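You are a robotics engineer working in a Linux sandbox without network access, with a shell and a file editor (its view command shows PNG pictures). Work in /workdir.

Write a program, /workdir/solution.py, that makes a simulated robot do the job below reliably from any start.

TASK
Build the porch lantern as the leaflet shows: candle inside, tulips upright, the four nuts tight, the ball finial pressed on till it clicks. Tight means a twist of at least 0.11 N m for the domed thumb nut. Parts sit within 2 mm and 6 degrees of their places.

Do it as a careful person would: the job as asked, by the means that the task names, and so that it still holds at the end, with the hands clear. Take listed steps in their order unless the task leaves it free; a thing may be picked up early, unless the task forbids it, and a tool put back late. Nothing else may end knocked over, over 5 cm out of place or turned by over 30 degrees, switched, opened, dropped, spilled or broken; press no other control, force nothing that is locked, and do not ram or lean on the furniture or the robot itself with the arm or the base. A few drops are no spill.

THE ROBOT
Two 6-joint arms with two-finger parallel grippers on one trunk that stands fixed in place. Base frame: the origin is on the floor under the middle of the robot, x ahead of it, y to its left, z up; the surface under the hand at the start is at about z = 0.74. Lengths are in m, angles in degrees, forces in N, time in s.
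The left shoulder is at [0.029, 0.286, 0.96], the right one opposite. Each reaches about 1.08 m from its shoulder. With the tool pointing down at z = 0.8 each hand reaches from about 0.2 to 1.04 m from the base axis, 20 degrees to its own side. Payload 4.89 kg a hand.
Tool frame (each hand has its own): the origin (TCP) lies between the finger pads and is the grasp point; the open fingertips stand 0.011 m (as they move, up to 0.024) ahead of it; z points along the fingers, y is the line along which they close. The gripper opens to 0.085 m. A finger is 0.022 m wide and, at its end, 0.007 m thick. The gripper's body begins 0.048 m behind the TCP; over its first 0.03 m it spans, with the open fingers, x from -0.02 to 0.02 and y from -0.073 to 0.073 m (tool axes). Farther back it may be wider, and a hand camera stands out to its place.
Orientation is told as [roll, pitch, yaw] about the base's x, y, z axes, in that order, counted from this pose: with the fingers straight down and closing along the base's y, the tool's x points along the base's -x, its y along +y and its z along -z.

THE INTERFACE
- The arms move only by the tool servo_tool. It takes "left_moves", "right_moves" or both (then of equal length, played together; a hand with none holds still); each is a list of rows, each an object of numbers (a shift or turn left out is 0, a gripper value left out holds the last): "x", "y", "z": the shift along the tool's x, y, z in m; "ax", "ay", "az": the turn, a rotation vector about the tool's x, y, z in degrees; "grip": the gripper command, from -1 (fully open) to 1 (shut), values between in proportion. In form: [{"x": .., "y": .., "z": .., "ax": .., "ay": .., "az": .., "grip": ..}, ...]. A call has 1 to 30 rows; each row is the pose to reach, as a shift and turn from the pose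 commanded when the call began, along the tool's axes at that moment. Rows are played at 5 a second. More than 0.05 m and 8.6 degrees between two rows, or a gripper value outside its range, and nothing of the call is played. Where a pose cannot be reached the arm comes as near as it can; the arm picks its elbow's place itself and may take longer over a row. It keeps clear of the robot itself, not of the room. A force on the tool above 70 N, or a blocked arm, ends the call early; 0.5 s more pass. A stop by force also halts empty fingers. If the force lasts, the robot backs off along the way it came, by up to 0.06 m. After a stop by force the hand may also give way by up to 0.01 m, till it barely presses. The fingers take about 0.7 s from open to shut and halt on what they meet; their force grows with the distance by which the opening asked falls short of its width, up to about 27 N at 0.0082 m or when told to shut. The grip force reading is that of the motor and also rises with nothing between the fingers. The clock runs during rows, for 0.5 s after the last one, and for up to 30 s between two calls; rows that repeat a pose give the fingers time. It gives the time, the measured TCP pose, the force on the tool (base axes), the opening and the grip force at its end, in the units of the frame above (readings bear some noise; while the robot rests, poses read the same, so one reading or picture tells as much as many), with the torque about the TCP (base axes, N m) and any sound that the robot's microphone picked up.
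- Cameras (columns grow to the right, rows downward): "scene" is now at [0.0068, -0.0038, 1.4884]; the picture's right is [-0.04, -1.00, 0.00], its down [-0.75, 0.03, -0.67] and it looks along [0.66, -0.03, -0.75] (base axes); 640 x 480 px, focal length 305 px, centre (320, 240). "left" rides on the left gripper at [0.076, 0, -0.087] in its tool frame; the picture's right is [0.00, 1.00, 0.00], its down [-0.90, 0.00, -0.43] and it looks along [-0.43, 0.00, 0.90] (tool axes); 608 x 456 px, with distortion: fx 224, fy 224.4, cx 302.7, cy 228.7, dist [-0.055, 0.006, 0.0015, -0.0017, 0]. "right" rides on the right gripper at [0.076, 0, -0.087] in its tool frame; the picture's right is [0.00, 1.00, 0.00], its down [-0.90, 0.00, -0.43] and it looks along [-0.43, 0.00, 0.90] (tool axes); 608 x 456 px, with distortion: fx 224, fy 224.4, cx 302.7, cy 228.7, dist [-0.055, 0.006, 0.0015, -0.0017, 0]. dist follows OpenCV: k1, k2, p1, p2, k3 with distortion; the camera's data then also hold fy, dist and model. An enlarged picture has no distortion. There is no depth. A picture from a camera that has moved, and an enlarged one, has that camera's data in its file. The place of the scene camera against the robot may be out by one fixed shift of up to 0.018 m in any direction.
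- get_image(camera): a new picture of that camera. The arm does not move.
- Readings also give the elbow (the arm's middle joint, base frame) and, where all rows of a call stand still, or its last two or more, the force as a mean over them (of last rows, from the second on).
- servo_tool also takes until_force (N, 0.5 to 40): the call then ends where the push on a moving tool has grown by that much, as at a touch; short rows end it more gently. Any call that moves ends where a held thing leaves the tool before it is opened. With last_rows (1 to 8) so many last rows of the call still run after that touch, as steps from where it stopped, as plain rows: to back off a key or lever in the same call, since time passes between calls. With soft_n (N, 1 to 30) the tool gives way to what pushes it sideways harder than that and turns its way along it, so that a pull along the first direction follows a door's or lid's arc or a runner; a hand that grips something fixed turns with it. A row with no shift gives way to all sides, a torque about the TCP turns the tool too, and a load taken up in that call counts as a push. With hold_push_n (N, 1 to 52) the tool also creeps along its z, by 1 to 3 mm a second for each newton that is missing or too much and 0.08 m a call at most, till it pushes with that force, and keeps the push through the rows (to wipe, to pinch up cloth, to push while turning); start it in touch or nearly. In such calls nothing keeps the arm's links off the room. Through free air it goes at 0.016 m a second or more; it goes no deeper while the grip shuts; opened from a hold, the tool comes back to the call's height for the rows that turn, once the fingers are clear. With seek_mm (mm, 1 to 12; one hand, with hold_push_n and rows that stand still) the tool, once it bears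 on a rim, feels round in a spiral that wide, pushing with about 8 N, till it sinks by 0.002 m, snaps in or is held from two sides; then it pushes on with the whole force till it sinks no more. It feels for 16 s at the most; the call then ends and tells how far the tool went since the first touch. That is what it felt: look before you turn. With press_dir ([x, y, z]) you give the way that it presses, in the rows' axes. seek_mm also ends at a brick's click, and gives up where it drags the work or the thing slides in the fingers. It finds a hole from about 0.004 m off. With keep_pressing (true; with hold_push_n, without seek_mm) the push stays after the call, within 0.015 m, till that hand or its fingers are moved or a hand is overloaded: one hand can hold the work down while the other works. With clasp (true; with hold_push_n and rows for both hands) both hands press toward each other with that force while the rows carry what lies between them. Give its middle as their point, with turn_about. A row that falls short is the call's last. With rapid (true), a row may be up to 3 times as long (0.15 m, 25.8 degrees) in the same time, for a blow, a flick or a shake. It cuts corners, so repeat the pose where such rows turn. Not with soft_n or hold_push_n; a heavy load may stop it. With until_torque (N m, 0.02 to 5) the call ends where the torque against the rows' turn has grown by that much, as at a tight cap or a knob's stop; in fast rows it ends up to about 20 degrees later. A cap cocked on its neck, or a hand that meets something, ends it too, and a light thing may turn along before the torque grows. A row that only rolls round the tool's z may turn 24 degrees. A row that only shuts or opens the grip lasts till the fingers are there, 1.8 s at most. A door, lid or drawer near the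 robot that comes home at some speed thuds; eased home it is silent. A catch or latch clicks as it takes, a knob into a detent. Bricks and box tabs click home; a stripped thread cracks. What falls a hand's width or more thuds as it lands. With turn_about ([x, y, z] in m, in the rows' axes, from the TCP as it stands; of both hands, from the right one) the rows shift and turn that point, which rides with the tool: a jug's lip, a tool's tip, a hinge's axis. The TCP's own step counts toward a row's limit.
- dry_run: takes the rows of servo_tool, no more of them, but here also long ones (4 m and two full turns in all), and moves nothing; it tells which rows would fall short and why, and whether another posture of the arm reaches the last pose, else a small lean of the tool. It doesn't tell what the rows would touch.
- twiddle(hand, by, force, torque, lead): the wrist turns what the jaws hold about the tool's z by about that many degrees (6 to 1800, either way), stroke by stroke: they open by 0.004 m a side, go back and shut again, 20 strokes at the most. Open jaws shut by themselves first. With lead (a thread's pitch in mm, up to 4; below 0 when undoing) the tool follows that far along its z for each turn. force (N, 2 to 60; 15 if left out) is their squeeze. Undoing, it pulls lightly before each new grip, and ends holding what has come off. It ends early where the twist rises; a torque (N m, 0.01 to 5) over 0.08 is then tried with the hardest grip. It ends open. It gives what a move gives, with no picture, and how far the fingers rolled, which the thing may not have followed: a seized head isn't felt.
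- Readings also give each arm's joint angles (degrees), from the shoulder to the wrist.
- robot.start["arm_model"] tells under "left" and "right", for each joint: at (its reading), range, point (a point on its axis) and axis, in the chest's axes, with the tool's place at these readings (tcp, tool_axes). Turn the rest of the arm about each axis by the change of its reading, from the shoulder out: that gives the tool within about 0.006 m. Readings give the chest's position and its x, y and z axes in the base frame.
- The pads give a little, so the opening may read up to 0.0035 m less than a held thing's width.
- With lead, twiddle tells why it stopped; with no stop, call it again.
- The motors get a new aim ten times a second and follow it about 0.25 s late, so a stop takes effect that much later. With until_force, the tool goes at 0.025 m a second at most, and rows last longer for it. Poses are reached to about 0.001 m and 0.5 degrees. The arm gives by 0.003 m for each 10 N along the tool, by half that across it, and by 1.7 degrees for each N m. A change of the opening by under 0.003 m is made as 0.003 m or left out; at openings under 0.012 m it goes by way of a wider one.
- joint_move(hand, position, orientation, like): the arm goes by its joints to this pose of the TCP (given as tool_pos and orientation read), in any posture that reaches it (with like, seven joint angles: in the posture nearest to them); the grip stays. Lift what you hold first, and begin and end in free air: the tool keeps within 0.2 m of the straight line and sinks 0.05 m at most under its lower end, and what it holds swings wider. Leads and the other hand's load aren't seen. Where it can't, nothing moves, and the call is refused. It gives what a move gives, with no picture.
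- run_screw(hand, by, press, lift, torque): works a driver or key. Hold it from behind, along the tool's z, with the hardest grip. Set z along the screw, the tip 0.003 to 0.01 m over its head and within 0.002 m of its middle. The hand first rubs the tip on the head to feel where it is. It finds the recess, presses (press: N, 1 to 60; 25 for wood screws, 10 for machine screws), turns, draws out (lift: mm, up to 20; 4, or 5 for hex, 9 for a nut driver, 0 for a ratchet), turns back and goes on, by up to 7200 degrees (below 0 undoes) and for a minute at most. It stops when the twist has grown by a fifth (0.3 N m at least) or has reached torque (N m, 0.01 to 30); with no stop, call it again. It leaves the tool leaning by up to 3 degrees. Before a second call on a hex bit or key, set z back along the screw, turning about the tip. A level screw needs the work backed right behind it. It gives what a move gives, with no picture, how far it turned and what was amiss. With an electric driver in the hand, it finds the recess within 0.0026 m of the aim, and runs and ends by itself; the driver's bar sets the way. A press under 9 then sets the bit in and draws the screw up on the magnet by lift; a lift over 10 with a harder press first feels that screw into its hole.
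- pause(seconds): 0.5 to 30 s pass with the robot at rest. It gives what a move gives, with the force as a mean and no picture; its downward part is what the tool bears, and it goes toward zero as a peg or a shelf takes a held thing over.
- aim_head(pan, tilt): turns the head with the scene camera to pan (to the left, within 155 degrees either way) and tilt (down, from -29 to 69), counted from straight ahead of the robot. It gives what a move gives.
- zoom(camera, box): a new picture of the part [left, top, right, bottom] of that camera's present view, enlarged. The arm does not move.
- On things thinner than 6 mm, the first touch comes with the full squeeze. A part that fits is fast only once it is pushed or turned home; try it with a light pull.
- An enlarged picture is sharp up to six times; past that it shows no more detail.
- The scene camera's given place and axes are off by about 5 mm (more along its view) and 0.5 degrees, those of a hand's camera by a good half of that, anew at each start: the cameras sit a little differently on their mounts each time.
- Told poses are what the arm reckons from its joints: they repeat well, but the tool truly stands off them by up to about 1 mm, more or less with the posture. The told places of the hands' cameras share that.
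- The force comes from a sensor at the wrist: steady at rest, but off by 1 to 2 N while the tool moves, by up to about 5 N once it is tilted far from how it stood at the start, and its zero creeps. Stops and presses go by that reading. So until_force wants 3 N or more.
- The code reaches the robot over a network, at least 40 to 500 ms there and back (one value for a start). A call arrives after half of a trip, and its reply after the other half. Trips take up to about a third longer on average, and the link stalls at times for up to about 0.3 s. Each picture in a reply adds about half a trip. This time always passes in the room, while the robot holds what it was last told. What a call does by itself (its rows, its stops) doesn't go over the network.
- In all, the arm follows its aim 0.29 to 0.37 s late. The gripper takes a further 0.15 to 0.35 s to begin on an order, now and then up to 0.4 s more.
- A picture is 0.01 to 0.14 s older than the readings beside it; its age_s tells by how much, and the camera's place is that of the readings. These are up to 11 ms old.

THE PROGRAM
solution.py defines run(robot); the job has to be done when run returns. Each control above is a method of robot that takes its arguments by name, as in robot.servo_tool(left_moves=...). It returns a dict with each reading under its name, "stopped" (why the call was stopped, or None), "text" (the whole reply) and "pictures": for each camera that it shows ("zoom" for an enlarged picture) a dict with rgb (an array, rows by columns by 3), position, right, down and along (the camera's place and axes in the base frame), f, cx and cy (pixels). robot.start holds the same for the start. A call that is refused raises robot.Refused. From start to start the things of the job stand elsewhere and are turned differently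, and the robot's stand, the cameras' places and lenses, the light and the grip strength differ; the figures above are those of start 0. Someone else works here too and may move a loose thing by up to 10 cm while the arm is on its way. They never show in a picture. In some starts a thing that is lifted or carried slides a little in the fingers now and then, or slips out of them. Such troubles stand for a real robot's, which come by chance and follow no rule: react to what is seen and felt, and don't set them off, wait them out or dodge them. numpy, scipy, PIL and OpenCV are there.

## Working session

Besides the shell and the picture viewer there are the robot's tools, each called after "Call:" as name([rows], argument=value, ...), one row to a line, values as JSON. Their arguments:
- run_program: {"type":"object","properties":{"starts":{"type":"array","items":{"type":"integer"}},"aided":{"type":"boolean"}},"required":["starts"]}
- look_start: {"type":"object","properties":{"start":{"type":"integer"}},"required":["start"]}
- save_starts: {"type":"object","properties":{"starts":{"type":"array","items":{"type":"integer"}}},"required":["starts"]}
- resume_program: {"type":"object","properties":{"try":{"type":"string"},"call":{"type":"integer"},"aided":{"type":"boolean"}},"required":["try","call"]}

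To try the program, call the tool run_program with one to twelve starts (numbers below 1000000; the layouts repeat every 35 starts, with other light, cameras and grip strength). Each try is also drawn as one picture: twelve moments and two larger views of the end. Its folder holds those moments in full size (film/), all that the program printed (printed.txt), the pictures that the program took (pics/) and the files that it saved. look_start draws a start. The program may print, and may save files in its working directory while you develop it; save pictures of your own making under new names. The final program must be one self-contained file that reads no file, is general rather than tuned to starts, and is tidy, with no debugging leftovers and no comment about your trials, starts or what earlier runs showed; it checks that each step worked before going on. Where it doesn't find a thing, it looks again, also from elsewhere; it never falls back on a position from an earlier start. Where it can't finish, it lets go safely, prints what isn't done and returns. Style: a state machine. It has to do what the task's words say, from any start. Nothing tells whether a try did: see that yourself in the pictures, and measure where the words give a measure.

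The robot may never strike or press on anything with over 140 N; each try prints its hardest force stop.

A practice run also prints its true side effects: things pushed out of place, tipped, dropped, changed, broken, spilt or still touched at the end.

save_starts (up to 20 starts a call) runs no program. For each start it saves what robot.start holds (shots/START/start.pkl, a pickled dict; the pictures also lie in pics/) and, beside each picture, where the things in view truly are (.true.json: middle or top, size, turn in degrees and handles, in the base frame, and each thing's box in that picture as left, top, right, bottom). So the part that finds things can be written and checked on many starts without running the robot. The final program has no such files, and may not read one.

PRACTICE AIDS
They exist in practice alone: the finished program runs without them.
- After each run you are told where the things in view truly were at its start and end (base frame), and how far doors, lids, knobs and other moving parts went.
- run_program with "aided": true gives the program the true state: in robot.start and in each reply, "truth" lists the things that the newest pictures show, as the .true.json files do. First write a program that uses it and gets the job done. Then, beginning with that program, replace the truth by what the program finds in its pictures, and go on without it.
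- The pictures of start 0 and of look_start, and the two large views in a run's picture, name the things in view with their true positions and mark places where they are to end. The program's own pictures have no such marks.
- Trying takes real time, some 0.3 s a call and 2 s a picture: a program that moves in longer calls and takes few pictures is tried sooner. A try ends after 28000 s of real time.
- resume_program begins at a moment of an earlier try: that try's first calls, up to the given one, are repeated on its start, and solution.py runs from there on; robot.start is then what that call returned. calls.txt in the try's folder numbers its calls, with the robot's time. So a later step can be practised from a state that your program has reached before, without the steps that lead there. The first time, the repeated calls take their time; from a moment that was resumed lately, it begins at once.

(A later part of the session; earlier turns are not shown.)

```bash
cd /workdir; cat src/0_head.py src/a_geometry.py src/b_shapes.py
```

```text
"""Builds the porch lantern. Lengths are in mm and angles in degrees, except at the robot's interface."""

import itertools
import math
from dataclasses import dataclass, field
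from functools import cached_property, lru_cache

import cv2
import numpy as np
from scipy.spatial import ConvexHull
from scipy.spatial.transform import Rotation


def log(text):
    print(text)
# ---------------------------------------------------------------- geometry (mm, degrees)

X, Y, Z = np.eye(3)


def turn(axis, angle=1.0):
    """Rotation matrix for a turn about an axis, by the angle times the axis' length."""
    return cv2.Rodrigues(np.radians(np.asarray(axis, float) * angle))[0]


def pose(place=(0, 0, 0), axes=None):
    out = np.eye(4)
    out[:3, 3] = place
    if axes is not None:
        out[:3, :3] = axes
    return out


def level(x, y, z, yaw=0.0):
    return pose((x, y, z), turn(Z, yaw))


def inverse(T):
    return pose(-T[:3, :3].T @ T[:3, 3], T[:3, :3].T)


def apply(T, points):
    return np.asarray(points, float) @ T[:3, :3].T + T[:3, 3]


def shifted(T, shift):
    return pose(T[:3, 3] + shift, T[:3, :3])


def moved(T, x=0.0, y=0.0, z=0.0):
    """The pose shifted along its own axes."""
    return T @ pose((x, y, z))


def unit(v):
    v = np.asarray(v, float)
    return v / np.sqrt((v * v).sum(axis=-1, keepdims=True) + 1e-24)


def norm(v):
    return math.hypot(*v)


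def cross(a, b):
    return np.array([a[1] * b[2] - a[2] * b[1], a[2] * b[0] - a[0] * b[2], a[0] * b[1] - a[1] * b[0]], float)


def rotvec(R):
    return Rotation.from_matrix(R).as_rotvec(degrees=True)


def angle_between(a, b):
    return math.degrees(math.atan2(norm(cross(a, b)), np.dot(a, b)))


def signed_angle(a, b, axis):
    """The turn about a unit axis that brings a in line with b."""
    return math.degrees(math.atan2(cross(a, b) @ axis, a @ b - (a @ axis) * (b @ axis)))


def yaw_of(T):
    return float(np.degrees(np.arctan2(T[1, 0], T[0, 0])))


def wrap(angle, period=360.0):
    return (angle + period / 2) % period - period / 2


def swing(a, b):
    """The smallest rotation that takes direction a to direction b."""
    axis = cross(a, b)
    if norm(axis) < 1e-9:
        axis = cross(a, X if abs(unit(a)[0]) < 0.9 else Y)
    return turn(axis, angle_between(a, b) / norm(axis))


def blend(A, B, share):
    step = rotvec(B[:3, :3] @ A[:3, :3].T)
    return pose(A[:3, 3] + share * (B[:3, 3] - A[:3, 3]), turn(step, share) @ A[:3, :3])


def gap(A, B):
    """Distance and angle between two poses."""
    return norm(A[:3, 3] - B[:3, 3]), norm(rotvec(A[:3, :3].T @ B[:3, :3]))


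def rectangle(hx, hy, z, centre=(0, 0)):
    return np.array([(centre[0] + sx * hx, centre[1] + sy * hy, z)
                     for sx, sy in ((1, 1), (-1, 1), (-1, -1), (1, -1))], float)


def circle(r, z, centre=(0, 0), count=16):
    a = np.arange(count) * 2 * np.pi / count
    return np.c_[centre[0] + r * np.cos(a), centre[1] + r * np.sin(a), np.full(count, float(z))]


class Solid:
    """A convex body."""

    def __init__(self, corners):
        self.corners = np.asarray(corners, float)
        planes = ConvexHull(self.corners).equations
        self.planes = planes[np.unique(planes.round(5), axis=0, return_index=True)[1]]

    def distance(self, points):
        """Distance of points from the body: exact over its faces, too small near its edges."""
        return (points @ self.planes[:, :3].T + self.planes[:, 3]).max(axis=-1)

    def hides(self, points, eye, grow):
        """Which points the body, grown by a margin, hides from the eye."""
        start = points @ self.planes[:, :3].T + self.planes[:, 3] - grow
        slope = (eye - points) @ self.planes[:, :3].T
        slope[np.abs(slope) < 1e-9] = 1e-9
        cross = -start / slope
        enter = np.where(slope < 0, cross, 0).max(axis=1)
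        leave = np.where(slope > 0, cross, 1).min(axis=1)
        return np.maximum(enter, 0) < np.minimum(leave, 1)


def box(xs, ys, zs):
    return Solid([(x, y, z) for x in xs for y in ys for z in zs])


class Bodies:
    """Convex bodies put in their places, for measuring clearances; with a sweep, all the space that they pass through."""

    def __init__(self, placed, sweep=None):
        self.items = [(apply(T, s.corners), s.planes[:, :3] @ T[:3, :3].T, T[:3, :3].T)
                      for solids, T in placed for s in solids]
        if sweep is not None:
            self.items = [(np.concatenate([corners, corners + sweep]), faces, np.concatenate([axes, [unit(sweep)]]))
                          for corners, faces, axes in self.items]
        self.low = np.array([c.min(axis=0) for c, _, _ in self.items]).reshape(-1, 3)
        self.high = np.array([c.max(axis=0) for c, _, _ in self.items]).reshape(-1, 3)

    def clearance(self, other, enough, least=-np.inf):
        """The smallest gap to the other bodies (negative in overlap), told up to `enough`."""
        rough = np.maximum(self.low[:, None] - other.high, other.low - self.high[:, None]).max(axis=2)
        best = enough
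        for flat in np.argsort(rough, axis=None):
            i, j = divmod(flat, len(other.items))
            if rough[i, j] >= best or best < least:
                break
            (a, a_faces, a_axes), (b, b_faces, b_axes) = self.items[i], other.items[j]
            p, q = a_axes[:, None], np.concatenate([b_axes, a_axes[3:]])
            across = (p[..., (1, 2, 0)] * q[:, (2, 0, 1)] - p[..., (2, 0, 1)] * q[:, (1, 2, 0)]).reshape(-1, 3)
            across = across[(across * across).sum(axis=1) > 0.002]
            axes = np.concatenate([a_faces, b_faces, unit(across), [unit(a.mean(axis=0) - b.mean(axis=0))]]).T
            on_a, on_b = a @ axes, b @ axes
            apart = np.maximum(on_a.min(axis=0) - on_b.max(axis=0), on_b.min(axis=0) - on_a.max(axis=0))
            best = min(best, max(apart.max(), rough[i, j]))
        return best

# ---------------------------------------------------------------- the parts of the kit

class Shape:
    """Edges, outlines and convex bodies of a part; its origin is the middle of its foot, z is up."""

    def __init__(self, name, colour, spin, shade=1.0):
        self.name = name
        self.colour = colour
        self.spin = spin        # the turn about z after which it looks the same; 0 if round
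        self.shade = shade      # how much a change of brightness counts as an edge
        self.points, self.tangents = np.zeros((0, 3)), np.zeros((0, 3))
        self.flanks, self.balls, self.solids = [], [], []

    def edge(self, points, tangents):
        self.points = np.r_[self.points, points]
        self.tangents = np.r_[self.tangents, np.broadcast_to(unit(tangents), points.shape)]

    def line(self, a, b, step):
        a, b = np.array(a, float), np.array(b, float)
        count = max(1, round(norm(b - a) / step))
        self.edge(a + np.outer((np.arange(count) + 0.5) / count, b - a), b - a)

    def loop(self, corners, step):
        for a, b in zip(corners, np.roll(corners, -1, axis=0)):
            self.line(a, b, step)

    def struts(self, lower, upper, step):
        for a, b in zip(lower, upper):
            self.line(a, b, step)

    def ring(self, r, z, count, centre=(0, 0)):
        self.edge(circle(r, z, centre, count), np.cross(Z, circle(1, 0, count=count)))

    def drum(self, r0, z0, r1, z1, count, centre=(0, 0)):
        """A cylinder or cone: a body with `count` samples on each side of its outline."""
        share = (np.arange(count) + 0.5) / max(count, 1)
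        for s in share:
            self.flanks.append((*centre, r0 + s * (r1 - r0), z0 + s * (z1 - z0), r1 - r0, z1 - z0))
        self.solids.append(Solid(np.r_[circle(r0, z0, centre), circle(r1, z1, centre)]))

    def ball(self, r, z):
        self.balls.append((r, z))
        rings = [circle(r * np.cos(a), z + r * np.sin(a), count=10) for a in np.radians([-75, -38, 0, 38, 75])]
        self.solids.append(Solid(np.concatenate(rings)))

    def samples(self, eye):
        """Points and tangents on all edges and on the outline as seen from the eye."""
        points, tangents = [self.points], [self.tangents]
        if self.flanks:
            cx, cy, r, z, dr, dz = np.array(self.flanks).T
            reach = np.maximum(np.hypot(eye[0] - cx, eye[1] - cy), 1e-6)
            cosine = (r + dr / dz * (eye[2] - z)) / reach
            for side in (-1, 1):
                a = np.arctan2(eye[1] - cy, eye[0] - cx) + side * np.arccos(np.clip(cosine, -1, 1))
                seen = np.abs(cosine) < 0.98
                points.append(np.c_[cx + r * np.cos(a), cy + r * np.sin(a), z][seen])
                tangents.append(unit(np.c_[dr * np.cos(a), dr * np.sin(a), dz])[seen])
        for r, z in self.balls:
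            ray = eye - z * Z
            axes, ring = swing(Z, ray), circle(1, 0, count=36)
            near = r * r / norm(ray)
            points.append(z * Z + (ring * np.sqrt(r * r - near * near) + near * Z) @ axes.T)
            tangents.append(np.cross(Z, ring) @ axes.T)
        return np.concatenate(points), np.concatenate(tangents)

    def add(self, other, T):
        """Takes in another part that stands upright at T."""
        self.edge(apply(T, other.points), other.tangents @ T[:3, :3].T)
        for cx, cy, r, z, dr, dz in other.flanks:
            self.flanks.append((*apply(T, (cx, cy, 0))[:2], r, z + T[2, 3], dr, dz))
        self.solids += [Solid(apply(T, solid.corners)) for solid in other.solids]

    @cached_property
    def filling(self):
        """Points spread through the part's volume."""
        low, high = self.corners.min(axis=0), self.corners.max(axis=0)
        points = low + (high - low) * (np.outer(np.arange(1, 2000), (0.8191725, 0.6710436, 0.5497005)) % 1)
        return points[np.min([solid.distance(points) for solid in self.solids], axis=0) < -0.5][:60]

    @cached_property
    def corners(self):
        return np.concatenate([solid.corners for solid in self.solids])

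    @cached_property
    def middle(self):
        return (self.corners.min(axis=0) + self.corners.max(axis=0)) / 2

    @cached_property
    def radius(self):
        return float(np.linalg.norm(self.corners - self.middle, axis=1).max())


MAT_HALF, MAT_THICKNESS = (154.5, 380.0), 8.0
RODS = rectangle(50, 50, 0)[:, :2]
PLATE, RECESS, ROD_TOP = 21.2, 3.0, 158.0
POST_LENGTH, PANEL_HEIGHT, FRAME_THICKNESS = 120.0, 116.0, 10.0


def make_base():
    s = Shape("base", "wood", 90)
    s.loop(rectangle(66.85, 66.85, PLATE), 5)
    s.loop(rectangle(67, 67, 3), 10)
    s.ring(22.85, PLATE, 28)
    s.solids.append(box((-67, 67), (-67, 67), (0, PLATE)))
    for rod in RODS:
        s.loop(rectangle(11.55, 11.55, PLATE, rod), 8)
        s.drum(2.4, PLATE, 2.4, ROD_TOP - 1, 16, rod)
    return s


def make_holder():
    s = Shape("holder", "brass", 0, shade=0.5)
    s.ring(21.9, 17.7, 48)
    s.ring(20.3, 17.7, 24)
    s.ring(21.9, 0.7, 48)
    s.drum(21.9, 0, 21.9, 17.7, 5)
    return s


def make_candle():
    s = Shape("candle", "wax", 0)
    s.ring(19, 1, 40)
    s.ring(19, 43, 40)
    s.ring(17.1, 45, 24)
    s.drum(19, 1, 19, 43, 12)
    s.drum(19, 43, 17.1, 45, 0)
    s.drum(3.6, 45, 3, 63, 0)
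    return s


def make_post():
    """Its grooves open toward -x and -y."""
    s = Shape("post", "walnut", 360)
    h, g, d = 10.85, 3.1, 5.8
    for k, z, step in ((10.6, POST_LENGTH, 1.7), (h, 0.4, 2.7)):
        section = np.array([(k, k), (-k, k), (-k, g), (-d, g), (-d, -g), (-k, -g), (-k, -k),
                            (-g, -k), (-g, -d), (g, -d), (g, -k), (k, -k)])
        s.loop(np.c_[section, np.full(len(section), z)], step)
    s.ring(3.1, POST_LENGTH, 12)
    s.struts(rectangle(h, h, 0), rectangle(h, h, POST_LENGTH), 7)
    s.solids.append(box((-h, h), (-h, h), (0.4, POST_LENGTH)))
    return s


def make_panel():
    """Its faces look along y."""
    s = Shape("panel", "wood", 180)
    s.loop(rectangle(43.5, 2.6, PANEL_HEIGHT), 3)
    s.loop(rectangle(43.5, 2.6, 0), 6)
    s.struts(rectangle(43.5, 2.6, 0), rectangle(43.5, 2.6, PANEL_HEIGHT), 7)
    s.solids.append(box((-43.5, 43.5), (-2.6, 2.6), (0, PANEL_HEIGHT)))
    return s


def make_frame():
    s = Shape("frame", "wood", 90)
    s.loop(rectangle(66.85, 66.85, FRAME_THICKNESS), 5)
    s.loop(rectangle(32, 32, FRAME_THICKNESS), 5)
    s.loop(rectangle(67, 67, 0), 10)
    s.loop(rectangle(32, 32, 0), 10)
    for rod in RODS:
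        s.ring(3.2, FRAME_THICKNESS, 10, rod)
    for side in ((32, 67), (-67, -32)):
        s.solids += [box(side, (-67, 67), (0, FRAME_THICKNESS)), box((-67, 67), side, (0, FRAME_THICKNESS))]
    return s


def make_nut():
    s = Shape("nut", "brass", 0, shade=0.25)
    s.ring(8.1, 0, 32)
    s.ring(8.1, 14.5, 16)
    s.ring(5.9, 18.9, 28)
    s.drum(8.1, 0, 8.1, 14.5, 12)
    s.drum(7.3, 14.5, 5.9, 18.9, 4)
    s.drum(5.0, 18.9, 1.0, 20.6, 0)
    return s


def make_roof():
    s = Shape("roof", "green", 90)
    s.loop(rectangle(38.9, 38.9, 8), 4)
    s.loop(rectangle(38.9, 38.9, 12.2), 4)
    s.struts(rectangle(38.9, 38.9, 12.2), rectangle(10.9, 10.9, 39.2), 6)
    s.ring(8.95, 53.2, 24)
    s.drum(8.95, 39.2, 8.95, 53.2, 5)
    s.drum(2.9, 53.2, 2.9, 62, 4)
    s.solids.append(Solid(np.r_[rectangle(38.9, 38.9, 8), rectangle(38.9, 38.9, 12.2), rectangle(10.9, 10.9, 39.2)]))
    s.solids.append(box((-31.3, 31.3), (-31.3, 31.3), (0, 8)))
    return s


def make_finial():
    s = Shape("finial", "brass", 0, shade=0.25)
    s.ring(8.4, 0, 32)
    s.ring(8.4, 9.3, 16)
    s.drum(8.4, 0, 8.4, 9.3, 8)
    s.ball(10.5, 18.5)
    return s


def make_mat():
    """Its origin is the middle of its top."""
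    s = Shape("mat", "blue", 180, shade=0.3)
    s.loop(rectangle(*MAT_HALF, 0), 12)
    s.solids.append(box((-MAT_HALF[0], MAT_HALF[0]), (-MAT_HALF[1], MAT_HALF[1]), (-MAT_THICKNESS, 0)))
    return s


def make_leaflet():
    """A tent card with a printed grid; its origin is the middle of its front edge."""
    s = Shape("leaflet", "paper", 360)
    face = np.array([(0, 210, 0), (148.5, 210, 257), (148.5, -210, 257), (0, -210, 0)], float)
    s.loop(face, 12)
    up = unit(face[1] - face[0])
    for height in (92.5, 180.5, 267):
        s.line(height * up - 200 * Y, height * up + 200 * Y, 12)
    for aside in (-101, -1, 99):
        s.line(92.5 * up + aside * Y, 267 * up + aside * Y, 8)
    s.solids.append(Solid(np.r_[face, face + 6 * X]))
    return s


MAT, LEAFLET = make_mat(), make_leaflet()
PANEL_RACK = [box((-36, 36), (-12, -3), (0, 16)), box((-36, 36), (3, 12), (0, 16))]
POST_PEG = [box((-3, 3), (-3, 3), (0, 18))]
FRAME_RESTS = [box((-58, -42), (-42, 42), (-12, 0)), box((42, 58), (-42, 42), (-12, 0))]
BASE, HOLDER, CANDLE, POST, PANEL = make_base(), make_holder(), make_candle(), make_post(), make_panel()
FRAME, NUT, ROOF, FINIAL = make_frame(), make_nut(), make_roof(), make_finial()
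```

```bash
cd /workdir; cat src/c_vision.py
```

```text
# ---------------------------------------------------------------- pictures and model fitting

# For each colour: the range of red over blue, and of green over both less a share of the former.
COLOURS = {"blue": ((-0.7, -0.1), (-0.05, 0.19)), "wood": ((0.23, 0.9), (-0.06, 0.085)),
           "walnut": ((0.15, 1.2), (-0.4, -0.045)), "brass": ((0.1, 3.0), (0.09, 0.7)),
           "green": ((-0.6, 0.1), (0.16, 0.7)), "wax": ((0.02, 0.31), (0.01, 0.11)),
           "paper": ((-0.12, 0.24), (-0.05, 0.12))}
MAT_TONE = np.float32([0, -0.35, 0.05])     # the mat's colour ratios for a camera without a colour cast


def toned(rgb):
    """Log brightness and two log colour ratios."""
    return np.log(rgb + 14) @ np.float32([[1 / 3, 1 / 3, 1 / 3], [1, 0, -1], [-0.7, 1.4, -0.7]]).T


def told_pose(picture):
    axes = np.column_stack([picture[k] for k in ("right", "down", "along")])
    return pose(1000 * np.asarray(picture["position"]), Rotation.from_matrix(axes).as_matrix())


class View:
    """A picture without distortion, with its camera's pose and the bodies that block its sight."""

    def __init__(self, picture, told=None, correction=np.eye(4), blockers=(), cast=np.zeros(3, np.float32)):
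        self.told = told_pose(picture) if told is None else told
        self.T = self.told @ correction
        self.f, self.centre = picture["f"], np.array([picture["cx"], picture["cy"]]) - 0.5
        self.rgb = np.ascontiguousarray(picture["rgb"])
        self.size = np.array(self.rgb.shape[1::-1])
        self.blockers, self.cast = list(blockers), cast
        self.cache = {}

    @property
    def eye(self):
        return self.T[:3, 3]

    def project(self, points):
        q = (np.asarray(points) - self.eye) @ self.T[:3, :3]
        depth = np.maximum(q[..., 2], 1.0)
        return self.f * q[..., :2] / depth[..., None] + self.centre, depth

    def rays(self, pixels):
        xy = (np.asarray(pixels, float) - self.centre) / self.f
        return unit(np.concatenate([xy, np.ones_like(xy[..., :1])], axis=-1) @ self.T[:3, :3].T)

    def on_plane(self, pixels, z):
        rays = self.rays(pixels)
        return self.eye + rays * ((z - self.eye[2]) / rays[..., 2:])

    def inside(self, pixels, margin=3):
        return ((pixels >= margin) & (pixels < self.size - 1 - margin)).all(axis=-1)

    def smoothed(self, blur):
        if blur not in self.cache:
            self.cache[blur] = cv2.GaussianBlur(self.rgb.astype(np.float32), (0, 0), blur)
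        return self.cache[blur]

    def balance(self, points):
        """Measures the camera's colour cast at points on the mat, where that is bare."""
        pixels = self.project(points)[0]
        tones = sample(toned(self.smoothed(2.0)), pixels[:, None])[self.inside(pixels), 0]
        bare = tones[(tones[:, 0] > 3.7) & (tones[:, 1] < -0.1)]
        if len(bare) > 100:
            self.cast, self.cache = (np.median(bare, axis=0) - MAT_TONE) * np.float32([0, 1, 1]), {}
        return self.cast

    def coloured(self, colour):
        """How much each pixel looks like the colour, from 0 to 1."""
        if colour not in self.cache:
            _, warm, green = cv2.split(toned(self.smoothed(1.0)) - self.cast)
            out = np.ones_like(warm)
            for value, (low, high), soft in zip((warm, green - 0.15 * warm), COLOURS[colour], (0.1, 0.04)):
                out *= np.clip(0.5 + np.minimum(value - low, high - value) / soft, 0, 1)
            self.cache[colour] = out
        return self.cache[colour]

    def edginess(self, shade, spread):
        """For eight edge directions: how strong an edge lies within `spread` pixels, from 0 to 255."""
        key = (shade, spread)
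        if key not in self.cache:
            tones = toned(self.smoothed(1.0 if spread < 8 else 2.0)) * np.float32([shade, 1, 1])
            gx, gy = (cv2.Sobel(tones, -1, *order) / 4 for order in ((1, 0), (0, 1)))
            whole = np.sum(gx * gx + gy * gy, axis=2) + 1e-9
            strength, layers = whole / (whole + (0.08 if spread < 8 else 0.05) ** 2), []
            disc = cv2.getStructuringElement(cv2.MORPH_ELLIPSE, (2 * spread - 1,) * 2)
            for a in np.arange(8) * np.pi / 8:
                share = np.sum((gx * np.float32(np.cos(a)) + gy * np.float32(np.sin(a))) ** 2, axis=2) / whole
                layers.append(cv2.blur(cv2.dilate(np.uint8(255 * strength * share ** 4 + 0.5), disc), (spread | 1,) * 2))
            self.cache[key] = np.array(layers)
        return self.cache[key]

    def hidden(self, points, things):
        return hidden_from(self.eye, points, list(things) + self.blockers)


def hidden_from(eye, points, things):
    """Which points lie behind the given (solids, pose, margin)."""
    out = np.zeros(len(points), bool)
    middle = points.mean(axis=0)
    spread = np.linalg.norm(points - middle, axis=1).max()
    for solids, T, grow in things:
        back = inverse(T)
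        local, own_eye, centre = apply(back, points), apply(back, eye), apply(back, middle)
        for solid in solids:
            if solid.hides(centre[None], own_eye, spread + grow + 1)[0]:
                out |= solid.hides(local, own_eye, grow)
    return out


def sample(image, pixels):
    flat = pixels.reshape(len(pixels), -1, 2).astype(np.float32)
    out = cv2.remap(image, flat, None, cv2.INTER_LINEAR, borderMode=cv2.BORDER_REPLICATE)
    return out.reshape(pixels.shape[:-1] + image.shape[2:])


def outline(view, shape, T, others=()):
    """The visible edge samples of a part: points in its frame, pixels and edge normals."""
    local, tangents = shape.samples(apply(inverse(T), view.eye))
    points = apply(T, local)
    pixels, depth = view.project(points)
    along = view.project(points + 0.5 * tangents @ T[:3, :3].T)[0] - pixels
    keep = view.inside(pixels) & (depth > 20) & (np.linalg.norm(along, axis=1) * depth / view.f > 0.12)
    if keep.any():
        keep[keep] = ~view.hidden(points[keep], [(shape.solids, T, -0.15), *others])
    along = unit(along[keep])
    return local[keep], pixels[keep], np.c_[-along[:, 1], along[:, 0]]


@dataclass
class Edges:
    """For each sample of a model: the nearest steps in the picture across its edge."""
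    view: View
    local: np.ndarray
    normals: np.ndarray
    places: np.ndarray
    strengths: np.ndarray
    scale: float

    def misses(self, T):
        return self.places - np.sum(self.view.project(apply(T, self.local))[0] * self.normals, axis=1)[:, None]

    def pull(self, T, width):
        """Miss (px) and weight of each sample, its candidate steps weighed by their nearness."""
        misses = self.misses(T)
        likely = self.strengths * np.exp(-0.5 * (misses / width) ** 2)
        total = likely.sum(axis=1)
        return (likely * misses).sum(axis=1) / (total + 1e-9), total / (total + 0.15)

    def slopes(self, T, pivot):
        """How each miss changes as the part shifts (mm) and turns (degrees) about the pivot."""
        points = apply(T, self.local)
        pixels, depth = self.view.project(points)
        lean = np.sum((pixels - self.view.centre) * self.normals, axis=1)
        push = (np.c_[self.view.f * self.normals, -lean] / depth[:, None]) @ self.view.T[:3, :3].T
        return np.c_[push, np.radians(np.cross(points - pivot, push))]

    def support(self, T):
        width = max(1.3, 0.35 * self.scale)
        return (self.strengths * np.exp(-0.5 * (self.misses(T) / width) ** 2)).max(axis=1)


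def steepest(slopes, near):
    """Where the plain colours change fastest near the given steps; on a log scale, edges seem to lie too far in the dark."""
    rows, last = np.arange(len(near))[:, None, None], slopes.shape[1] - 1
    window = slopes[rows, np.clip(near[..., None] + np.arange(-2, 3), 0, last)]
    window = np.sum(window * window[:, :, 2:3], axis=3)
    top = 1 + np.argmax(window[..., 1:4], axis=2)
    before, peak, after = (np.take_along_axis(window, top[..., None] + k, axis=2)[..., 0] for k in (-1, 0, 1))
    return near + top - 2 + np.clip(0.5 * (before - after) / np.minimum(before - 2 * peak + after, -1e-6), -0.6, 0.6)


def find_edges(view, shape, T, reach, others=()):
    local, pixels, normals = outline(view, shape, T, others)
    if len(local) < 6:
        return None
    scale = view.f / float(np.median(view.project(apply(T, local))[1]))
    span = max(5.0, reach * scale)
    stride = max(1.0, span / 24)
    steps = np.arange(-np.ceil(span / stride) - 1, np.ceil(span / stride) + 2) * stride
    along = np.c_[normals[:, 1], -normals[:, 0]]
    smooth = view.smoothed(1.0 if stride < 1.6 else 2.0)
    lanes = [pixels[:, None] + steps[None, :, None] * normals[:, None] + side * along[:, None]
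             for side in (-2.0, 0.0, 2.0)]
    profile = np.mean([sample(smooth, lane) for lane in lanes], axis=0)
    tones = toned(profile) * [shape.shade, 1, 1]
    slope = np.linalg.norm(tones[:, 2:] - tones[:, :-2], axis=2)
    before, peak, after = slope[:, :-2], slope[:, 1:-1], slope[:, 2:]
    strength = np.where((peak > before) & (peak >= after), peak ** 2 / (peak ** 2 + 0.06 ** 2), 0)
    strength *= np.sqrt(peak / (peak.max(axis=1, keepdims=True) + 1e-6))
    best = np.argsort(-strength, axis=1)[:, :5]
    places = steps[1] + stride * steepest(profile[:, 2:] - profile[:, :-2], best + 1)
    places += np.sum(pixels * normals, axis=1)[:, None]
    return Edges(view, local, normals, places, np.take_along_axis(strength, best, axis=1), scale)


def nudged(T, step, pivot):
    R = turn(step[3:])
    return pose(pivot + R @ (T[:3, 3] - pivot) + step[:3], R @ T[:3, :3])


@dataclass
class Fit:
    T: np.ndarray
    score: float = 0.0
    count: int = 0
    colour: float = 0.0

    @property
    def merit(self):
        return self.score * min(1.0, self.colour / 0.6) * min(1.0, self.count / 25)


def colour_share(views, shape, T, others=()):
    """How much of what can be seen of the part has its colour."""
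    points, shares = apply(T, shape.filling), []
    for view in views:
        pixels = view.project(points)[0]
        seen = view.inside(pixels) & ~view.hidden(points, others)
        if seen.any():
            shares.append(sample(view.coloured(shape.colour), pixels[seen][:, None])[:, 0])
    return float(np.concatenate(shares).mean()) if shares else 0.0


def fit(views, shape, guess, slack, reach, others=(), pivot=None, axes=np.eye(3)):
    """Moves a part's model from a guessed pose onto the edges in the pictures.

    slack: how far the guess may be off along (mm) and about (degrees) the given axes.
    reach: how far (mm) to look for edges at first. pivot: the point of the part that slack is about.
    """
    T, edges = guess.copy(), []
    pivot = shape.middle if pivot is None else pivot
    frame = np.kron(np.eye(2), axes)
    stiffness = frame @ np.diag(1 / np.asarray(slack, float) ** 2) @ frame.T
    reaches = [reach]
    while reaches[-1] > 1.0:
        reaches.append(reaches[-1] * 0.5)
    for reach in reaches:
        edges = [e for e in (find_edges(v, shape, T, reach * 1.5, others) for v in views) if e]
        if not edges:
            return Fit(guess)
        for share in (0.7, 0.6, 0.5, 0.4, 0.35):
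            centre = apply(T, pivot)
            off = np.r_[centre - apply(guess, pivot), rotvec(T[:3, :3] @ guess[:3, :3].T)]
            A, b = stiffness.copy(), -stiffness @ off
            if not shape.spin:
                A[3:, 3:] += 1e4 * np.outer(T[:3, 2], T[:3, 2])
            for e in edges:
                width = max(1.0, share * reach * e.scale)
                miss, weight = e.pull(T, width)
                J = e.slopes(T, centre)
                weight = weight / max(1.5, 0.5 * e.scale, width) ** 2
                A += J.T @ (J * weight[:, None])
                b += J.T @ (weight * miss)
            T = nudged(T, np.linalg.solve(A, b), centre)
    support = np.concatenate([e.support(T) for e in edges])
    return Fit(T, float(support.mean()), len(support), colour_share(views, shape, T, others))


def look_up(view, image, places, points, layers=None):
    """Sum of an image's values at the points put at each place, and how many fell in the picture."""
    if len(places) > 4000:
        return np.hstack([look_up(view, image, some, points, layers) for some in np.array_split(places, 2)])
    axes = view.T[:3, :3].astype(np.float32)
    q = ((places - view.eye).astype(np.float32) @ axes)[:, None] + points.astype(np.float32) @ axes
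    zoom = view.f / np.maximum(q[..., 2], 1)
    u, v = ((q[..., k] * zoom + np.float32(view.centre[k] + 0.5)).astype(np.int32) for k in (0, 1))
    seen = (u >= 0) & (u < view.size[0]) & (v >= 0) & (v < view.size[1])
    u, v = u * seen, v * seen
    return ((image[v, u] if layers is None else image[layers, v, u]) * seen).sum(axis=1), seen.sum(axis=1)


def edge_layers(along):
    return np.round(np.arctan2(along[:, 0], -along[:, 1]) * 8 / np.pi).astype(int) % 8


def spread_for(view, step, depth):
    return int(np.clip(round(0.7 * step * view.f / depth), 2, 14))


def likeness(views, shape, T, step, others):
    """How well the pictures bear out all visible edges of a part that is within a step of its place."""
    values = []
    for view in views:
        local, pixels, normals = outline(view, shape, T, others)
        if len(local):
            layers = view.edginess(shape.shade, spread_for(view, step, norm(view.eye - T[:3, 3])))
            u, v = np.round(pixels).astype(int).T
            values.append(layers[edge_layers(np.c_[normals[:, 1], -normals[:, 0]]), v, u])
    values = np.concatenate(values) if values else np.zeros(0)
    return float(values.sum() / 255 / max(len(values), 25))


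def scan(views, shape, stances, places, step, keep, others=()):
    """Tries a part in each stance at each place, and returns the likeliest poses, well apart."""
    found = []
    for stance in stances:
        filling = apply(stance, shape.filling[:12])
        total, count = np.sum([look_up(v, v.coloured(shape.colour), places, filling) for v in views], axis=0)
        colour = total / np.maximum(count, 8)
        spots, colour = places[colour > 0.35], np.minimum(1, colour[colour > 0.35] / 0.7)
        if not len(spots):
            continue
        eye = apply(inverse(stance), (1, 1, 5000))
        points, tangents = shape.samples(eye)
        tangents = tangents @ stance[:3, :3].T
        seen = ~np.any([solid.hides(points, eye, -0.15) for solid in shape.solids], axis=0)
        seen &= np.abs(tangents[:, 2]) < 0.95
        pick = np.flatnonzero(seen)[np.linspace(0, seen.sum() - 1, min(seen.sum(), 48)).astype(int)]
        points, tangents = apply(stance, points[pick]), tangents[pick]
        total, count = np.zeros(len(spots)), np.zeros(len(spots))
        for view in views:
            middle = spots.mean(axis=0) if len(places) < 2000 else view.on_plane(view.size / 2, spots[0, 2])
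            pixels, depth = view.project(points + middle)
            layers = edge_layers(view.project(points + middle + tangents)[0] - pixels)
            edges = view.edginess(shape.shade, spread_for(view, step, np.median(depth)))
            part, number = look_up(view, edges, spots, points, layers)
            total, count = total + part / 255, count + number
        score = total / np.maximum(count, 0.8 * len(points)) * colour
        for _ in range(3 * keep):
            best = int(np.argmax(score))
            if score[best] < 0.15:
                break
            found.append((score[best], colour[best], shifted(stance, spots[best])))
            score[np.linalg.norm(spots - spots[best], axis=1) < 3 * step] = 0
    leading, poses = [], []
    for item in sorted(found, key=lambda item: -item[0]):
        middles = np.reshape([apply(T, shape.middle) for _, _, T in leading], (-1, 3))
        if np.sum(np.linalg.norm(middles - apply(item[2], shape.middle), axis=1) < shape.radius / 2) < 20:
            leading.append(item)
            if len(leading) == 12 * keep:
                break
    for _, _, T in sorted(leading, key=lambda item: -item[1] * likeness(views, shape, item[2], step, others)):
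        near = [P for P in poses if norm(apply(P, shape.middle) - apply(T, shape.middle)) < 3 * step]
        if len(near) < 3 and all(gap(P, T)[1] > 35 for P in near):
            poses.append(T)
            if len(poses) == keep:
                break
    return poses


def calibrate(views, shape, guess, correction):
    """Finds a camera's mounting error together with a level part's pose from several views of it."""
    T = guess.copy()
    stiffness = np.diag(1 / np.array([30, 30, 30, 0.1, 0.1, 30, 3, 3, 3, 0.4, 0.4, 0.4]) ** 2)
    sightings = []
    for view in views:
        view.T = view.told @ correction
        first = fit([view], shape, guess, (6, 6, 4, 0.5, 0.5, 3), 8)
        if first.score > 0.35:
            sightings.append((find_edges(view, shape, first.T, 1.5), first.T))
    if len(sightings) < max(5, len(views) - 2):
        return None, None
    marks = [(e, e.pull(own, max(1.0, 0.4 * e.scale)), own) for e, own in sightings]
    goals = [np.sum(e.view.project(apply(own, e.local))[0] * e.normals, axis=1) + miss
             for e, (miss, _), own in marks]
    for _ in range(5):
        off = np.r_[np.zeros(3), rotvec(swing(Z, T[:3, 2])), correction[:3, 3], rotvec(correction[:3, :3])]
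        A, b = stiffness.copy(), -stiffness @ off
        for (e, (_, weight), _), goal in zip(marks, goals):
            e.view.T = e.view.told @ correction
            miss = goal - np.sum(e.view.project(apply(T, e.local))[0] * e.normals, axis=1)
            own = -e.slopes(T, e.view.eye)
            J = np.c_[e.slopes(T, T[:3, 3]), own[:, :3] @ e.view.T[:3, :3], own[:, 3:] @ e.view.T[:3, :3]]
            A += J.T @ (J * weight[:, None]) / 4
            b += J.T @ (weight * miss) / 4
        step = np.linalg.solve(A, b)
        T = nudged(T, step[:6], T[:3, 3])
        correction = correction @ pose(step[6:9], turn(step[9:]))
    for view in views:
        view.T = view.told @ correction
    return correction, T
```

```bash
cd /workdir; cat src/d_arm.py
```

```text
# ---------------------------------------------------------------- the arms

class Trouble(Exception):
    """A step did not work out; the state machine recovers and tries again."""


DOWN = np.diag([-1.0, 1.0, -1.0])
WIDE = 85.0
DETOURS = np.random.default_rng(0).normal(0, (20, 18, 22, 22, 15, 0), (50, 6))     # offsets of the joints


def upright(yaw):
    """Tool axes with the fingers straight down."""
    return turn(Z, yaw) @ DOWN


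def fingertip(opening):
    """How far the fingertips stand ahead of the TCP."""
    return float(np.sqrt(57.5 ** 2 - (opening / 2 - 5.5) ** 2)) - 33.0


def prism(half_width, outline):
    return Solid([(x, y, z) for x in (-half_width, half_width) for y, z in outline])


HAND = [Solid(np.r_[rectangle(20, 18, -48), rectangle(21, 38, -70), circle(42, -88, count=8), circle(41, -160, count=8)]),
        box((-58, -30), (-19, 19), (-126, -81)), box((30, 75), (-8, 8), (-129, -100)),
        box((60, 102), (-16, 16), (-124, -79))]
PLINTH = [box((-300, 160), (-600, 600), (0, 788))]
WRIST = [Solid(np.r_[circle(42, -160, count=8), circle(42, -300, count=8)])]


@lru_cache(maxsize=None)
def fingers(opening):
    """The bodies of both fingers in the tool's frame, at an opening in whole mm."""
    y, tip = opening / 2, fingertip(opening)
    ky, kz = np.interp(opening, (0, 45, 85), (57, 63, 63)), np.interp(opening, (0, 45, 85), (-67, -79, -90))
    pieces = [(11, [(y, tip), (y + 7.5, tip), (y + 7.5, tip - 38), (y, tip - 38)]),
              (8, [(y + 7, tip - 5), (y + 14.5, tip - 8), (y + 14.5, tip - 38), (y + 7, tip - 38)]),
              (14, [(y + 1, tip - 40), (y + 14, tip - 37), (y + 32, tip - 45), (y + 33, tip - 56), (y + 1, tip - 50)]),
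              (20, [(y + 1, tip - 44), (y + 14, tip - 42), (20, -85), (6, -80)]),
              (14, [(y + 19, tip - 51), (y + 33, tip - 49), (ky + 7, kz + 3), (ky, kz - 8), (ky - 8, kz - 3)])]
    return [prism(half, [(side * a, b) for a, b in points]) for half, points in pieces for side in (-1, 1)]


@lru_cache(maxsize=None)
def tube(radius, start, end):
    return [Solid(np.r_[circle(radius, start, count=8), circle(radius, end, count=8)])]


class Chain:
    """An arm's joints, and the way to reach a pose in the posture that it starts in."""

    def __init__(self, start, side):
        model, used = start["arm_model"][side], [0, 1, 3, 4, 5, 6]
        chest = pose(1000 * np.array(start["chest position"]), np.array(start["chest axes"]).T)
        self.at, self.ranges = np.array(model["at"])[used], np.array(model["range"])[used]
        self.points = apply(chest, 1000 * np.array(model["point"])[used])
        self.axes = unit(np.array(model["axis"])[used] @ chest[:3, :3].T)
        self.tool = chest @ pose(1000 * np.array(model["tcp"]), np.array(model["tool_axes"]).T)
        self.length = (self.tool[:3, 3] - self.points[4]) @ self.tool[:3, 2]
        self.roll_sense = np.sign(self.axes[5] @ self.tool[:3, 2])

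    def solve(self, T):
        """Joint angles and the arm's bodies, from the wrist back to the foot, for a tool pose; None out of reach."""
        (foot, shoulder, elbow, wrist, _, _), (up, n, _, _, bend, _) = self.points, self.axes
        home = self.tool[:3, 3] - self.length * self.tool[:3, 2]
        goal = T[:3, 3] - self.length * T[:3, 2]
        aside, radius = (home - foot) @ n, norm(cross(goal - foot, up))
        if radius < abs(aside) + 50:
            return None
        slant = np.degrees(np.arccos(aside / radius)) * np.sign(signed_angle(n, home - foot, up))
        pan = wrap(signed_angle(n, goal - foot, up) - slant)
        panned = turn(up, pan)
        goal, R = foot + panned.T @ (goal - foot), panned.T @ T[:3, :3]
        new_bend = unit(cross(n, R[:, 2])) * np.sign(cross(n, self.tool[:3, 2]) @ bend)
        knuckle = goal - ((home - wrist) @ bend) * new_bend
        upper, fore, span = (v - (v @ n) * n for v in (elbow - shoulder, wrist - elbow, knuckle - shoulder))
        cosine = (span @ span - upper @ upper - fore @ fore) / (2 * norm(upper) * norm(fore))
        if abs(cosine) > 0.97:
            return None
        was = signed_angle(upper, fore, n)
        flex = np.degrees(np.arccos(cosine)) * np.sign(was) - was
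        lift = signed_angle(upper + turn(n, flex) @ fore, span, n)
        pitch = signed_angle(bend, new_bend, n)
        carried = turn(n, pitch) @ self.tool[:3, :3]
        sway = signed_angle(carried[:, 2], R[:, 2], new_bend)
        roll = signed_angle(turn(new_bend, sway) @ carried[:, 0], R[:, 0], R[:, 2]) * self.roll_sense
        senses = [1, 1, np.sign(self.axes[2] @ n), np.sign(self.axes[3] @ n), 1, 1]
        angles = self.at + np.array([pan, lift, flex, pitch - lift - flex, sway, roll]) * senses
        angles[5] = wrap(angles[5])
        elbow = shoulder + turn(n, lift) @ upper + ((wrist - shoulder) @ n) * n
        wrist = knuckle + ((wrist - knuckle) @ n) * n
        inner = shoulder + turn(n, lift) @ upper
        links = []
        for a, b, radius, beyond in ((knuckle, goal, 44, 62), (wrist, knuckle, 44, 62), (wrist, elbow, 48, 45),
                                     (elbow, inner, 64, 52), (shoulder, inner, 65, 0), (shoulder, foot, 77, 77)):
            place = pose(foot + panned @ (a - foot), panned @ swing(Z, b - a))
            links.append((tube(radius, -beyond, round(norm(b - a))), place))
        return angles, links + [(tube(85, -400, 80), pose(foot))]

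    def tool_at(self, angles):
        T = self.tool
        for point, axis, angle in zip(self.points[::-1], self.axes[::-1], (angles - self.at)[::-1]):
            R = turn(axis, angle)
            T = pose(point - R @ point, R) @ T
        return T

    def sweep(self, first, last):
        """Tool poses, one row apart, as the joints go evenly from the first angles to the last."""
        shares = np.linspace(0, 1, 25)
        marks = [self.tool_at(first + share * (last - first)) for share in shares]
        rows = np.cumsum([1e-9] + [max(np.divide(gap(a, b), (40, 7))) + 1e-9 for a, b in zip(marks, marks[1:])])
        shares = np.interp(np.linspace(0, rows[-1], math.ceil(rows[-1]) + 1)[1:], rows, shares)
        return [self.tool_at(first + share * (last - first)) for share in shares]

    def allows(self, angles, margin=8.0):
        return bool(np.all((angles > self.ranges[:, 0] + margin) & (angles < self.ranges[:, 1] - margin))
                    and 22 < angles[4] < 158)


class Arm:
    def __init__(self, robot, readings, side):
        self.robot, self.readings, self.side = robot, readings, side
        self.sign = 1 if side == "left" else -1
        self.chain = Chain(robot.start, side)
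        self.lens = lens_of(robot.start["pictures"][side])
        self.mount = inverse(self.T) @ told_pose(self.lens)
        self.correction, self.calibrated = np.eye(4), False
        self.cast = np.zeros(3, np.float32)
        self.home = None        # where it waits while the other arm works
        self.held = None        # a Thing, with its pose in the tool's frame
        self.taken = None       # that pose as it was when the part was gripped, or when it last slid
        self.barred = []        # poses that it has lately failed to get to
        self.heard = ""

    def read(self, name):
        return np.asarray(self.readings[f"{self.side}_{name}"], float)

    @property
    def T(self):
        axes = Rotation.from_euler("xyz", self.read("orientation"), degrees=True).as_matrix() @ DOWN
        return pose(1000 * self.read("tool_pos"), axes)

    @property
    def opening(self):
        return 1000 * float(self.read("opening"))

    @property
    def force(self):
        return self.read("ft_force")

    @property
    def clicked(self):
        return "snap" in self.heard or "click" in self.heard

    def call(self, name, **arguments):
        try:
            reply = getattr(self.robot, name)(**arguments)
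        except self.robot.Refused as refusal:
            raise Trouble(f"{name} was refused: {refusal}")
        self.readings.update(reply)
        self.heard += str(reply.get("heard", ""))
        return reply

    def play(self, poses, opening=None, **options):
        """Runs through tool poses, one per row. Returns why it stopped early, or None."""
        poses = list(poses)
        while poses:
            back, rows = inverse(self.T), []
            while poses and len(rows) < 30:
                step = back @ poses[0]
                twist = rotvec(step[:3, :3])
                if rows and norm(twist) > 150:
                    break
                poses.pop(0)
                rows.append(dict(zip(("x", "y", "z", "ax", "ay", "az"), map(float, np.r_[step[:3, 3] / 1000, twist]))))
                if opening is not None:
                    rows[-1]["grip"] = float(np.clip(1 - 2 * opening / WIDE, -1, 1))
            reply = self.call("servo_tool", **{f"{self.side}_moves": rows}, **options)
            if reply["stopped"]:
                return reply["stopped"]
            if poses and not np.less(gap(self.T, poses[0]), (49.5, 8.5)).all():
                note("CUT", desc(self.T), desc(poses[0]), reply["text"][-200:])
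                break
        return None

    def line(self, goal, step=30.0, start=None):
        start = self.T if start is None else start
        distance, angle = gap(start, goal)
        count = max(1, int(np.ceil(max(distance / step, angle / 7.0))))
        return [blend(start, goal, (k + 1) / count) for k in range(count)]

    def follow(self, poses):
        stop = self.play(poses)
        if stop:
            raise Trouble(f"the {self.side} arm {stop}")

    def go(self, goal, step=30.0):
        """A straight move."""
        self.follow(self.line(goal, step) + [goal])

    def rise(self, height):
        """Goes straight up by a height, or by as much of it as the arm reaches."""
        goals = (shifted(self.T, share * height * Z) for share in (1, 0.85, 0.7, 0.55))
        self.go(next((T for T in goals if self.links(T)), shifted(self.T, 0.4 * height * Z)), 12)

    def settle(self, goal, tolerance):
        """Comes down on a pose again and again, until the readings agree with it sideways."""
        for _ in range(5):
            self.follow(self.line(shifted(goal, 3 * Z), 12.0) + [goal] * 2)
            if norm((self.T - goal)[:2, 3]) < tolerance:
                return

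    def set_opening(self, opening):
        if abs(self.opening - opening) > 1.5 or self.held:
            self.play([self.T] * 3, opening)

    def shut_on(self, width):
        """Shuts the fingers: slowly up to a part's width, then with full force."""
        for opening in (width + 3, 0):
            self.play([self.T] * 3, opening)

    def parts(self, T):
        """All of the arm's bodies at a tool pose."""
        solved = self.chain.solve(T)
        return self.hand(T, self.opening) + (solved[1] if solved else [])

    def links(self, T):
        """The bodies from wrist to elbow at a tool pose; None if the arm can't take it."""
        solved = self.chain.solve(T)
        if solved is None or not self.chain.allows(solved[0]):
            return None
        angles, links = solved
        if angles[2] > 120 and Bodies(links[:2] + [(HAND + WRIST, T)]).clearance(Bodies(links[4:]), 14, 14) < 14:
            return None
        return links[:4]

    def shuns(self, T):
        return any(distance < 70 and angle < 20 for distance, angle in (gap(T, P) for P in self.barred))

    def hand(self, T, opening):
        return [(fingers(round(opening)) + HAND + WRIST, T)]

    def fits(self, poses, obstacles, margin, droop=0.0):
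        """Whether the arm keeps a margin to the obstacles at all the tool poses, even if its load slides down."""
        for T in poses:
            links = self.links(T)
            load = [(self.held.shape.solids, shifted(T @ self.held.T, -drop * Z)) for drop in {0, droop}] if self.held else []
            if links is None or Bodies(self.hand(T, self.opening) + load + links).clearance(obstacles, margin, margin) < margin:
                return False
        return True

    def perches(self, T, top, obstacles, margin, droop):
        """The poses straight over T, up to a height, at which the arm has room to swing away."""
        out, least = [], None
        for rise in np.arange(0, top - T[2, 3], 15):
            P = shifted(T, rise * Z)
            solved = self.chain.solve(P)
            if solved is None or (out and self.links(P) is None):
                break
            room = Bodies(solved[1][:4]).clearance(obstacles, 4)
            least = room - 2 if least is None else least
            if room < least:
                break
            if self.fits([P], obstacles, margin, droop):
                out.append(P)
        return out

    def crossings(self, ups, overs, level):
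        """Ways from one of the first poses to one of the others: direct ones near a height, then roundabout ones."""
        nearest = lambda poses, height: int(np.argmin([abs(T[2, 3] - height) for T in poses]))
        pairs = dict.fromkeys((nearest(ups, level + extra), nearest(overs, level + extra))
                              for extra in (0, 20, 50, 90, 140, 200, 260, -60, -130, -400))
        ends = [(ups[i], overs[j], self.chain.solve(ups[i])[0], self.chain.solve(overs[j])[0]) for i, j in pairs]
        for up, over, first, last in ends:
            yield [up] + self.chain.sweep(first, last)[:-1] + [over]
        for detour, (up, over, first, last) in zip(DETOURS, itertools.cycle(ends)):
            via = (first + last) / 2 + detour
            if self.chain.allows(via):
                yield [up] + self.chain.sweep(first, via) + self.chain.sweep(via, last)[:-1] + [over]

    def foothold(self, obstacles):
        """The present pose or, if the arm stands at one of its limits there, a pose close by where it doesn't."""
        T = self.T
        inward, plumb = unit((self.chain.points[1] - T[:3, 3]) * (1, 1, 0)), swing(T[:3, 2], -Z) @ T[:3, :3]
        near = (blend(shifted(T, size * way), pose(T[:3, 3] + size * way, plumb), share * size / 100)
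                for size, share, way in itertools.product((3, 8, 16, 32), (0, 1), (inward, Z, -inward, -Z)))
        return T if self.links(T) else next((P for P in near if self.fits([P], obstacles, 0.5)), T)

    def route(self, goal, obstacles):
        """A way up, across and down to a pose that keeps as clear of the obstacles as it can."""
        start, level = self.foothold(obstacles), max(self.T[2, 3], goal[2, 3])
        for margin, droop in [(14, 14)] * bool(self.held) + [(14, 0), (6, 0), (2, 0)]:
            ups, overs = (self.perches(T, level + 260, obstacles, margin, droop) for T in (start, goal))
            for way in self.crossings(ups, overs, level) if ups and overs else ():
                rise = self.line(way[0], 35, start) + way[:1] if way[0][2, 3] > start[2, 3] + 1 else []
                fall = way[-1:] + self.line(goal, 25, way[-1]) if way[-1][2, 3] > goal[2, 3] + 1 else []
                halves = (blend(a, b, 0.5) for a, b in zip(way, way[1:]))
                if self.fits(itertools.chain(way, halves), obstacles, margin, droop) and self.fits(fall, obstacles, 0.5):
                    return self.line(start) + rise + way[1:] + fall + [goal] * 3
        return None

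    def travel(self, goal, obstacles):
        """Goes to a pose if there is a clear way to it, and tells whether it got there."""
        route = self.route(goal, obstacles)
        if route:
            self.follow(route)
            distance, angle = gap(self.T, goal)
            if (distance > 2 or angle > 1.5) and distance < 30 and angle < 15:
                self.go(goal)
            if gap(self.T, goal)[0] < 4:
                return True
        note("FELL SHORT", bool(route), desc(self.T), desc(goal))
        self.barred.append(goal)
        return False

    def leaning(self, point, axes, angle):
        """The axes tipped so that the wrist comes nearer to the shoulder, for a longer reach."""
        return turn(unit(cross(Z, self.chain.points[0] - point)), angle) @ axes

    def vantage(self, point, distance, axes):
        """The tool pose with the given axes that has a point in the middle of the picture."""
        return pose(point - axes @ apply(self.mount, distance * Z), axes)

    def look(self, points):
        """An enlarged picture that takes in the given points."""
        picture = zoom_on(self, self.side, self.lens, self.T @ self.mount, points)
        blockers = [(fingers(round(self.opening)) + HAND[:1], self.T, 1.5)]
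        tool = pose(self.T[:3, 3], told_pose(picture)[:3, :3] @ self.mount[:3, :3].T)
        view = View(picture, tool @ self.mount, self.correction, blockers, self.cast)
        view.tool = tool
        return view


def lens_of(picture):
    return {"size": picture["rgb"].shape[1::-1], **{k: v for k, v in picture.items() if k != "rgb"}}


def zoom_on(arm, camera, lens, T, points):
    """An enlarged picture of points, by a camera at the pose T."""
    q = apply(inverse(T), np.reshape(points, (-1, 3)))
    xy = np.clip(q[:, :2] / np.maximum(q[:, 2:], 10), -1.6, 1.6)
    k1, k2 = lens.get("dist", (0, 0))[:2]
    r2 = np.sum(xy ** 2, axis=1, keepdims=True)
    pixels = lens["f"] * xy * (1 + k1 * r2 + k2 * r2 ** 2) + (lens["cx"], lens["cy"])
    size = np.array(lens["size"], float)
    low, high = np.clip(pixels.min(axis=0), 0, size), np.clip(pixels.max(axis=0), 0, size)
    half = size * np.clip(np.max((high - low) / size), 1 / 6, 1) / 2
    middle = np.clip((low + high) / 2, half, size - half)
    edges = [int(round(v)) for v in (*(middle - half), *(middle + half))]
    return arm.call("zoom", camera=camera, box=edges)["pictures"]["zoom"]
```

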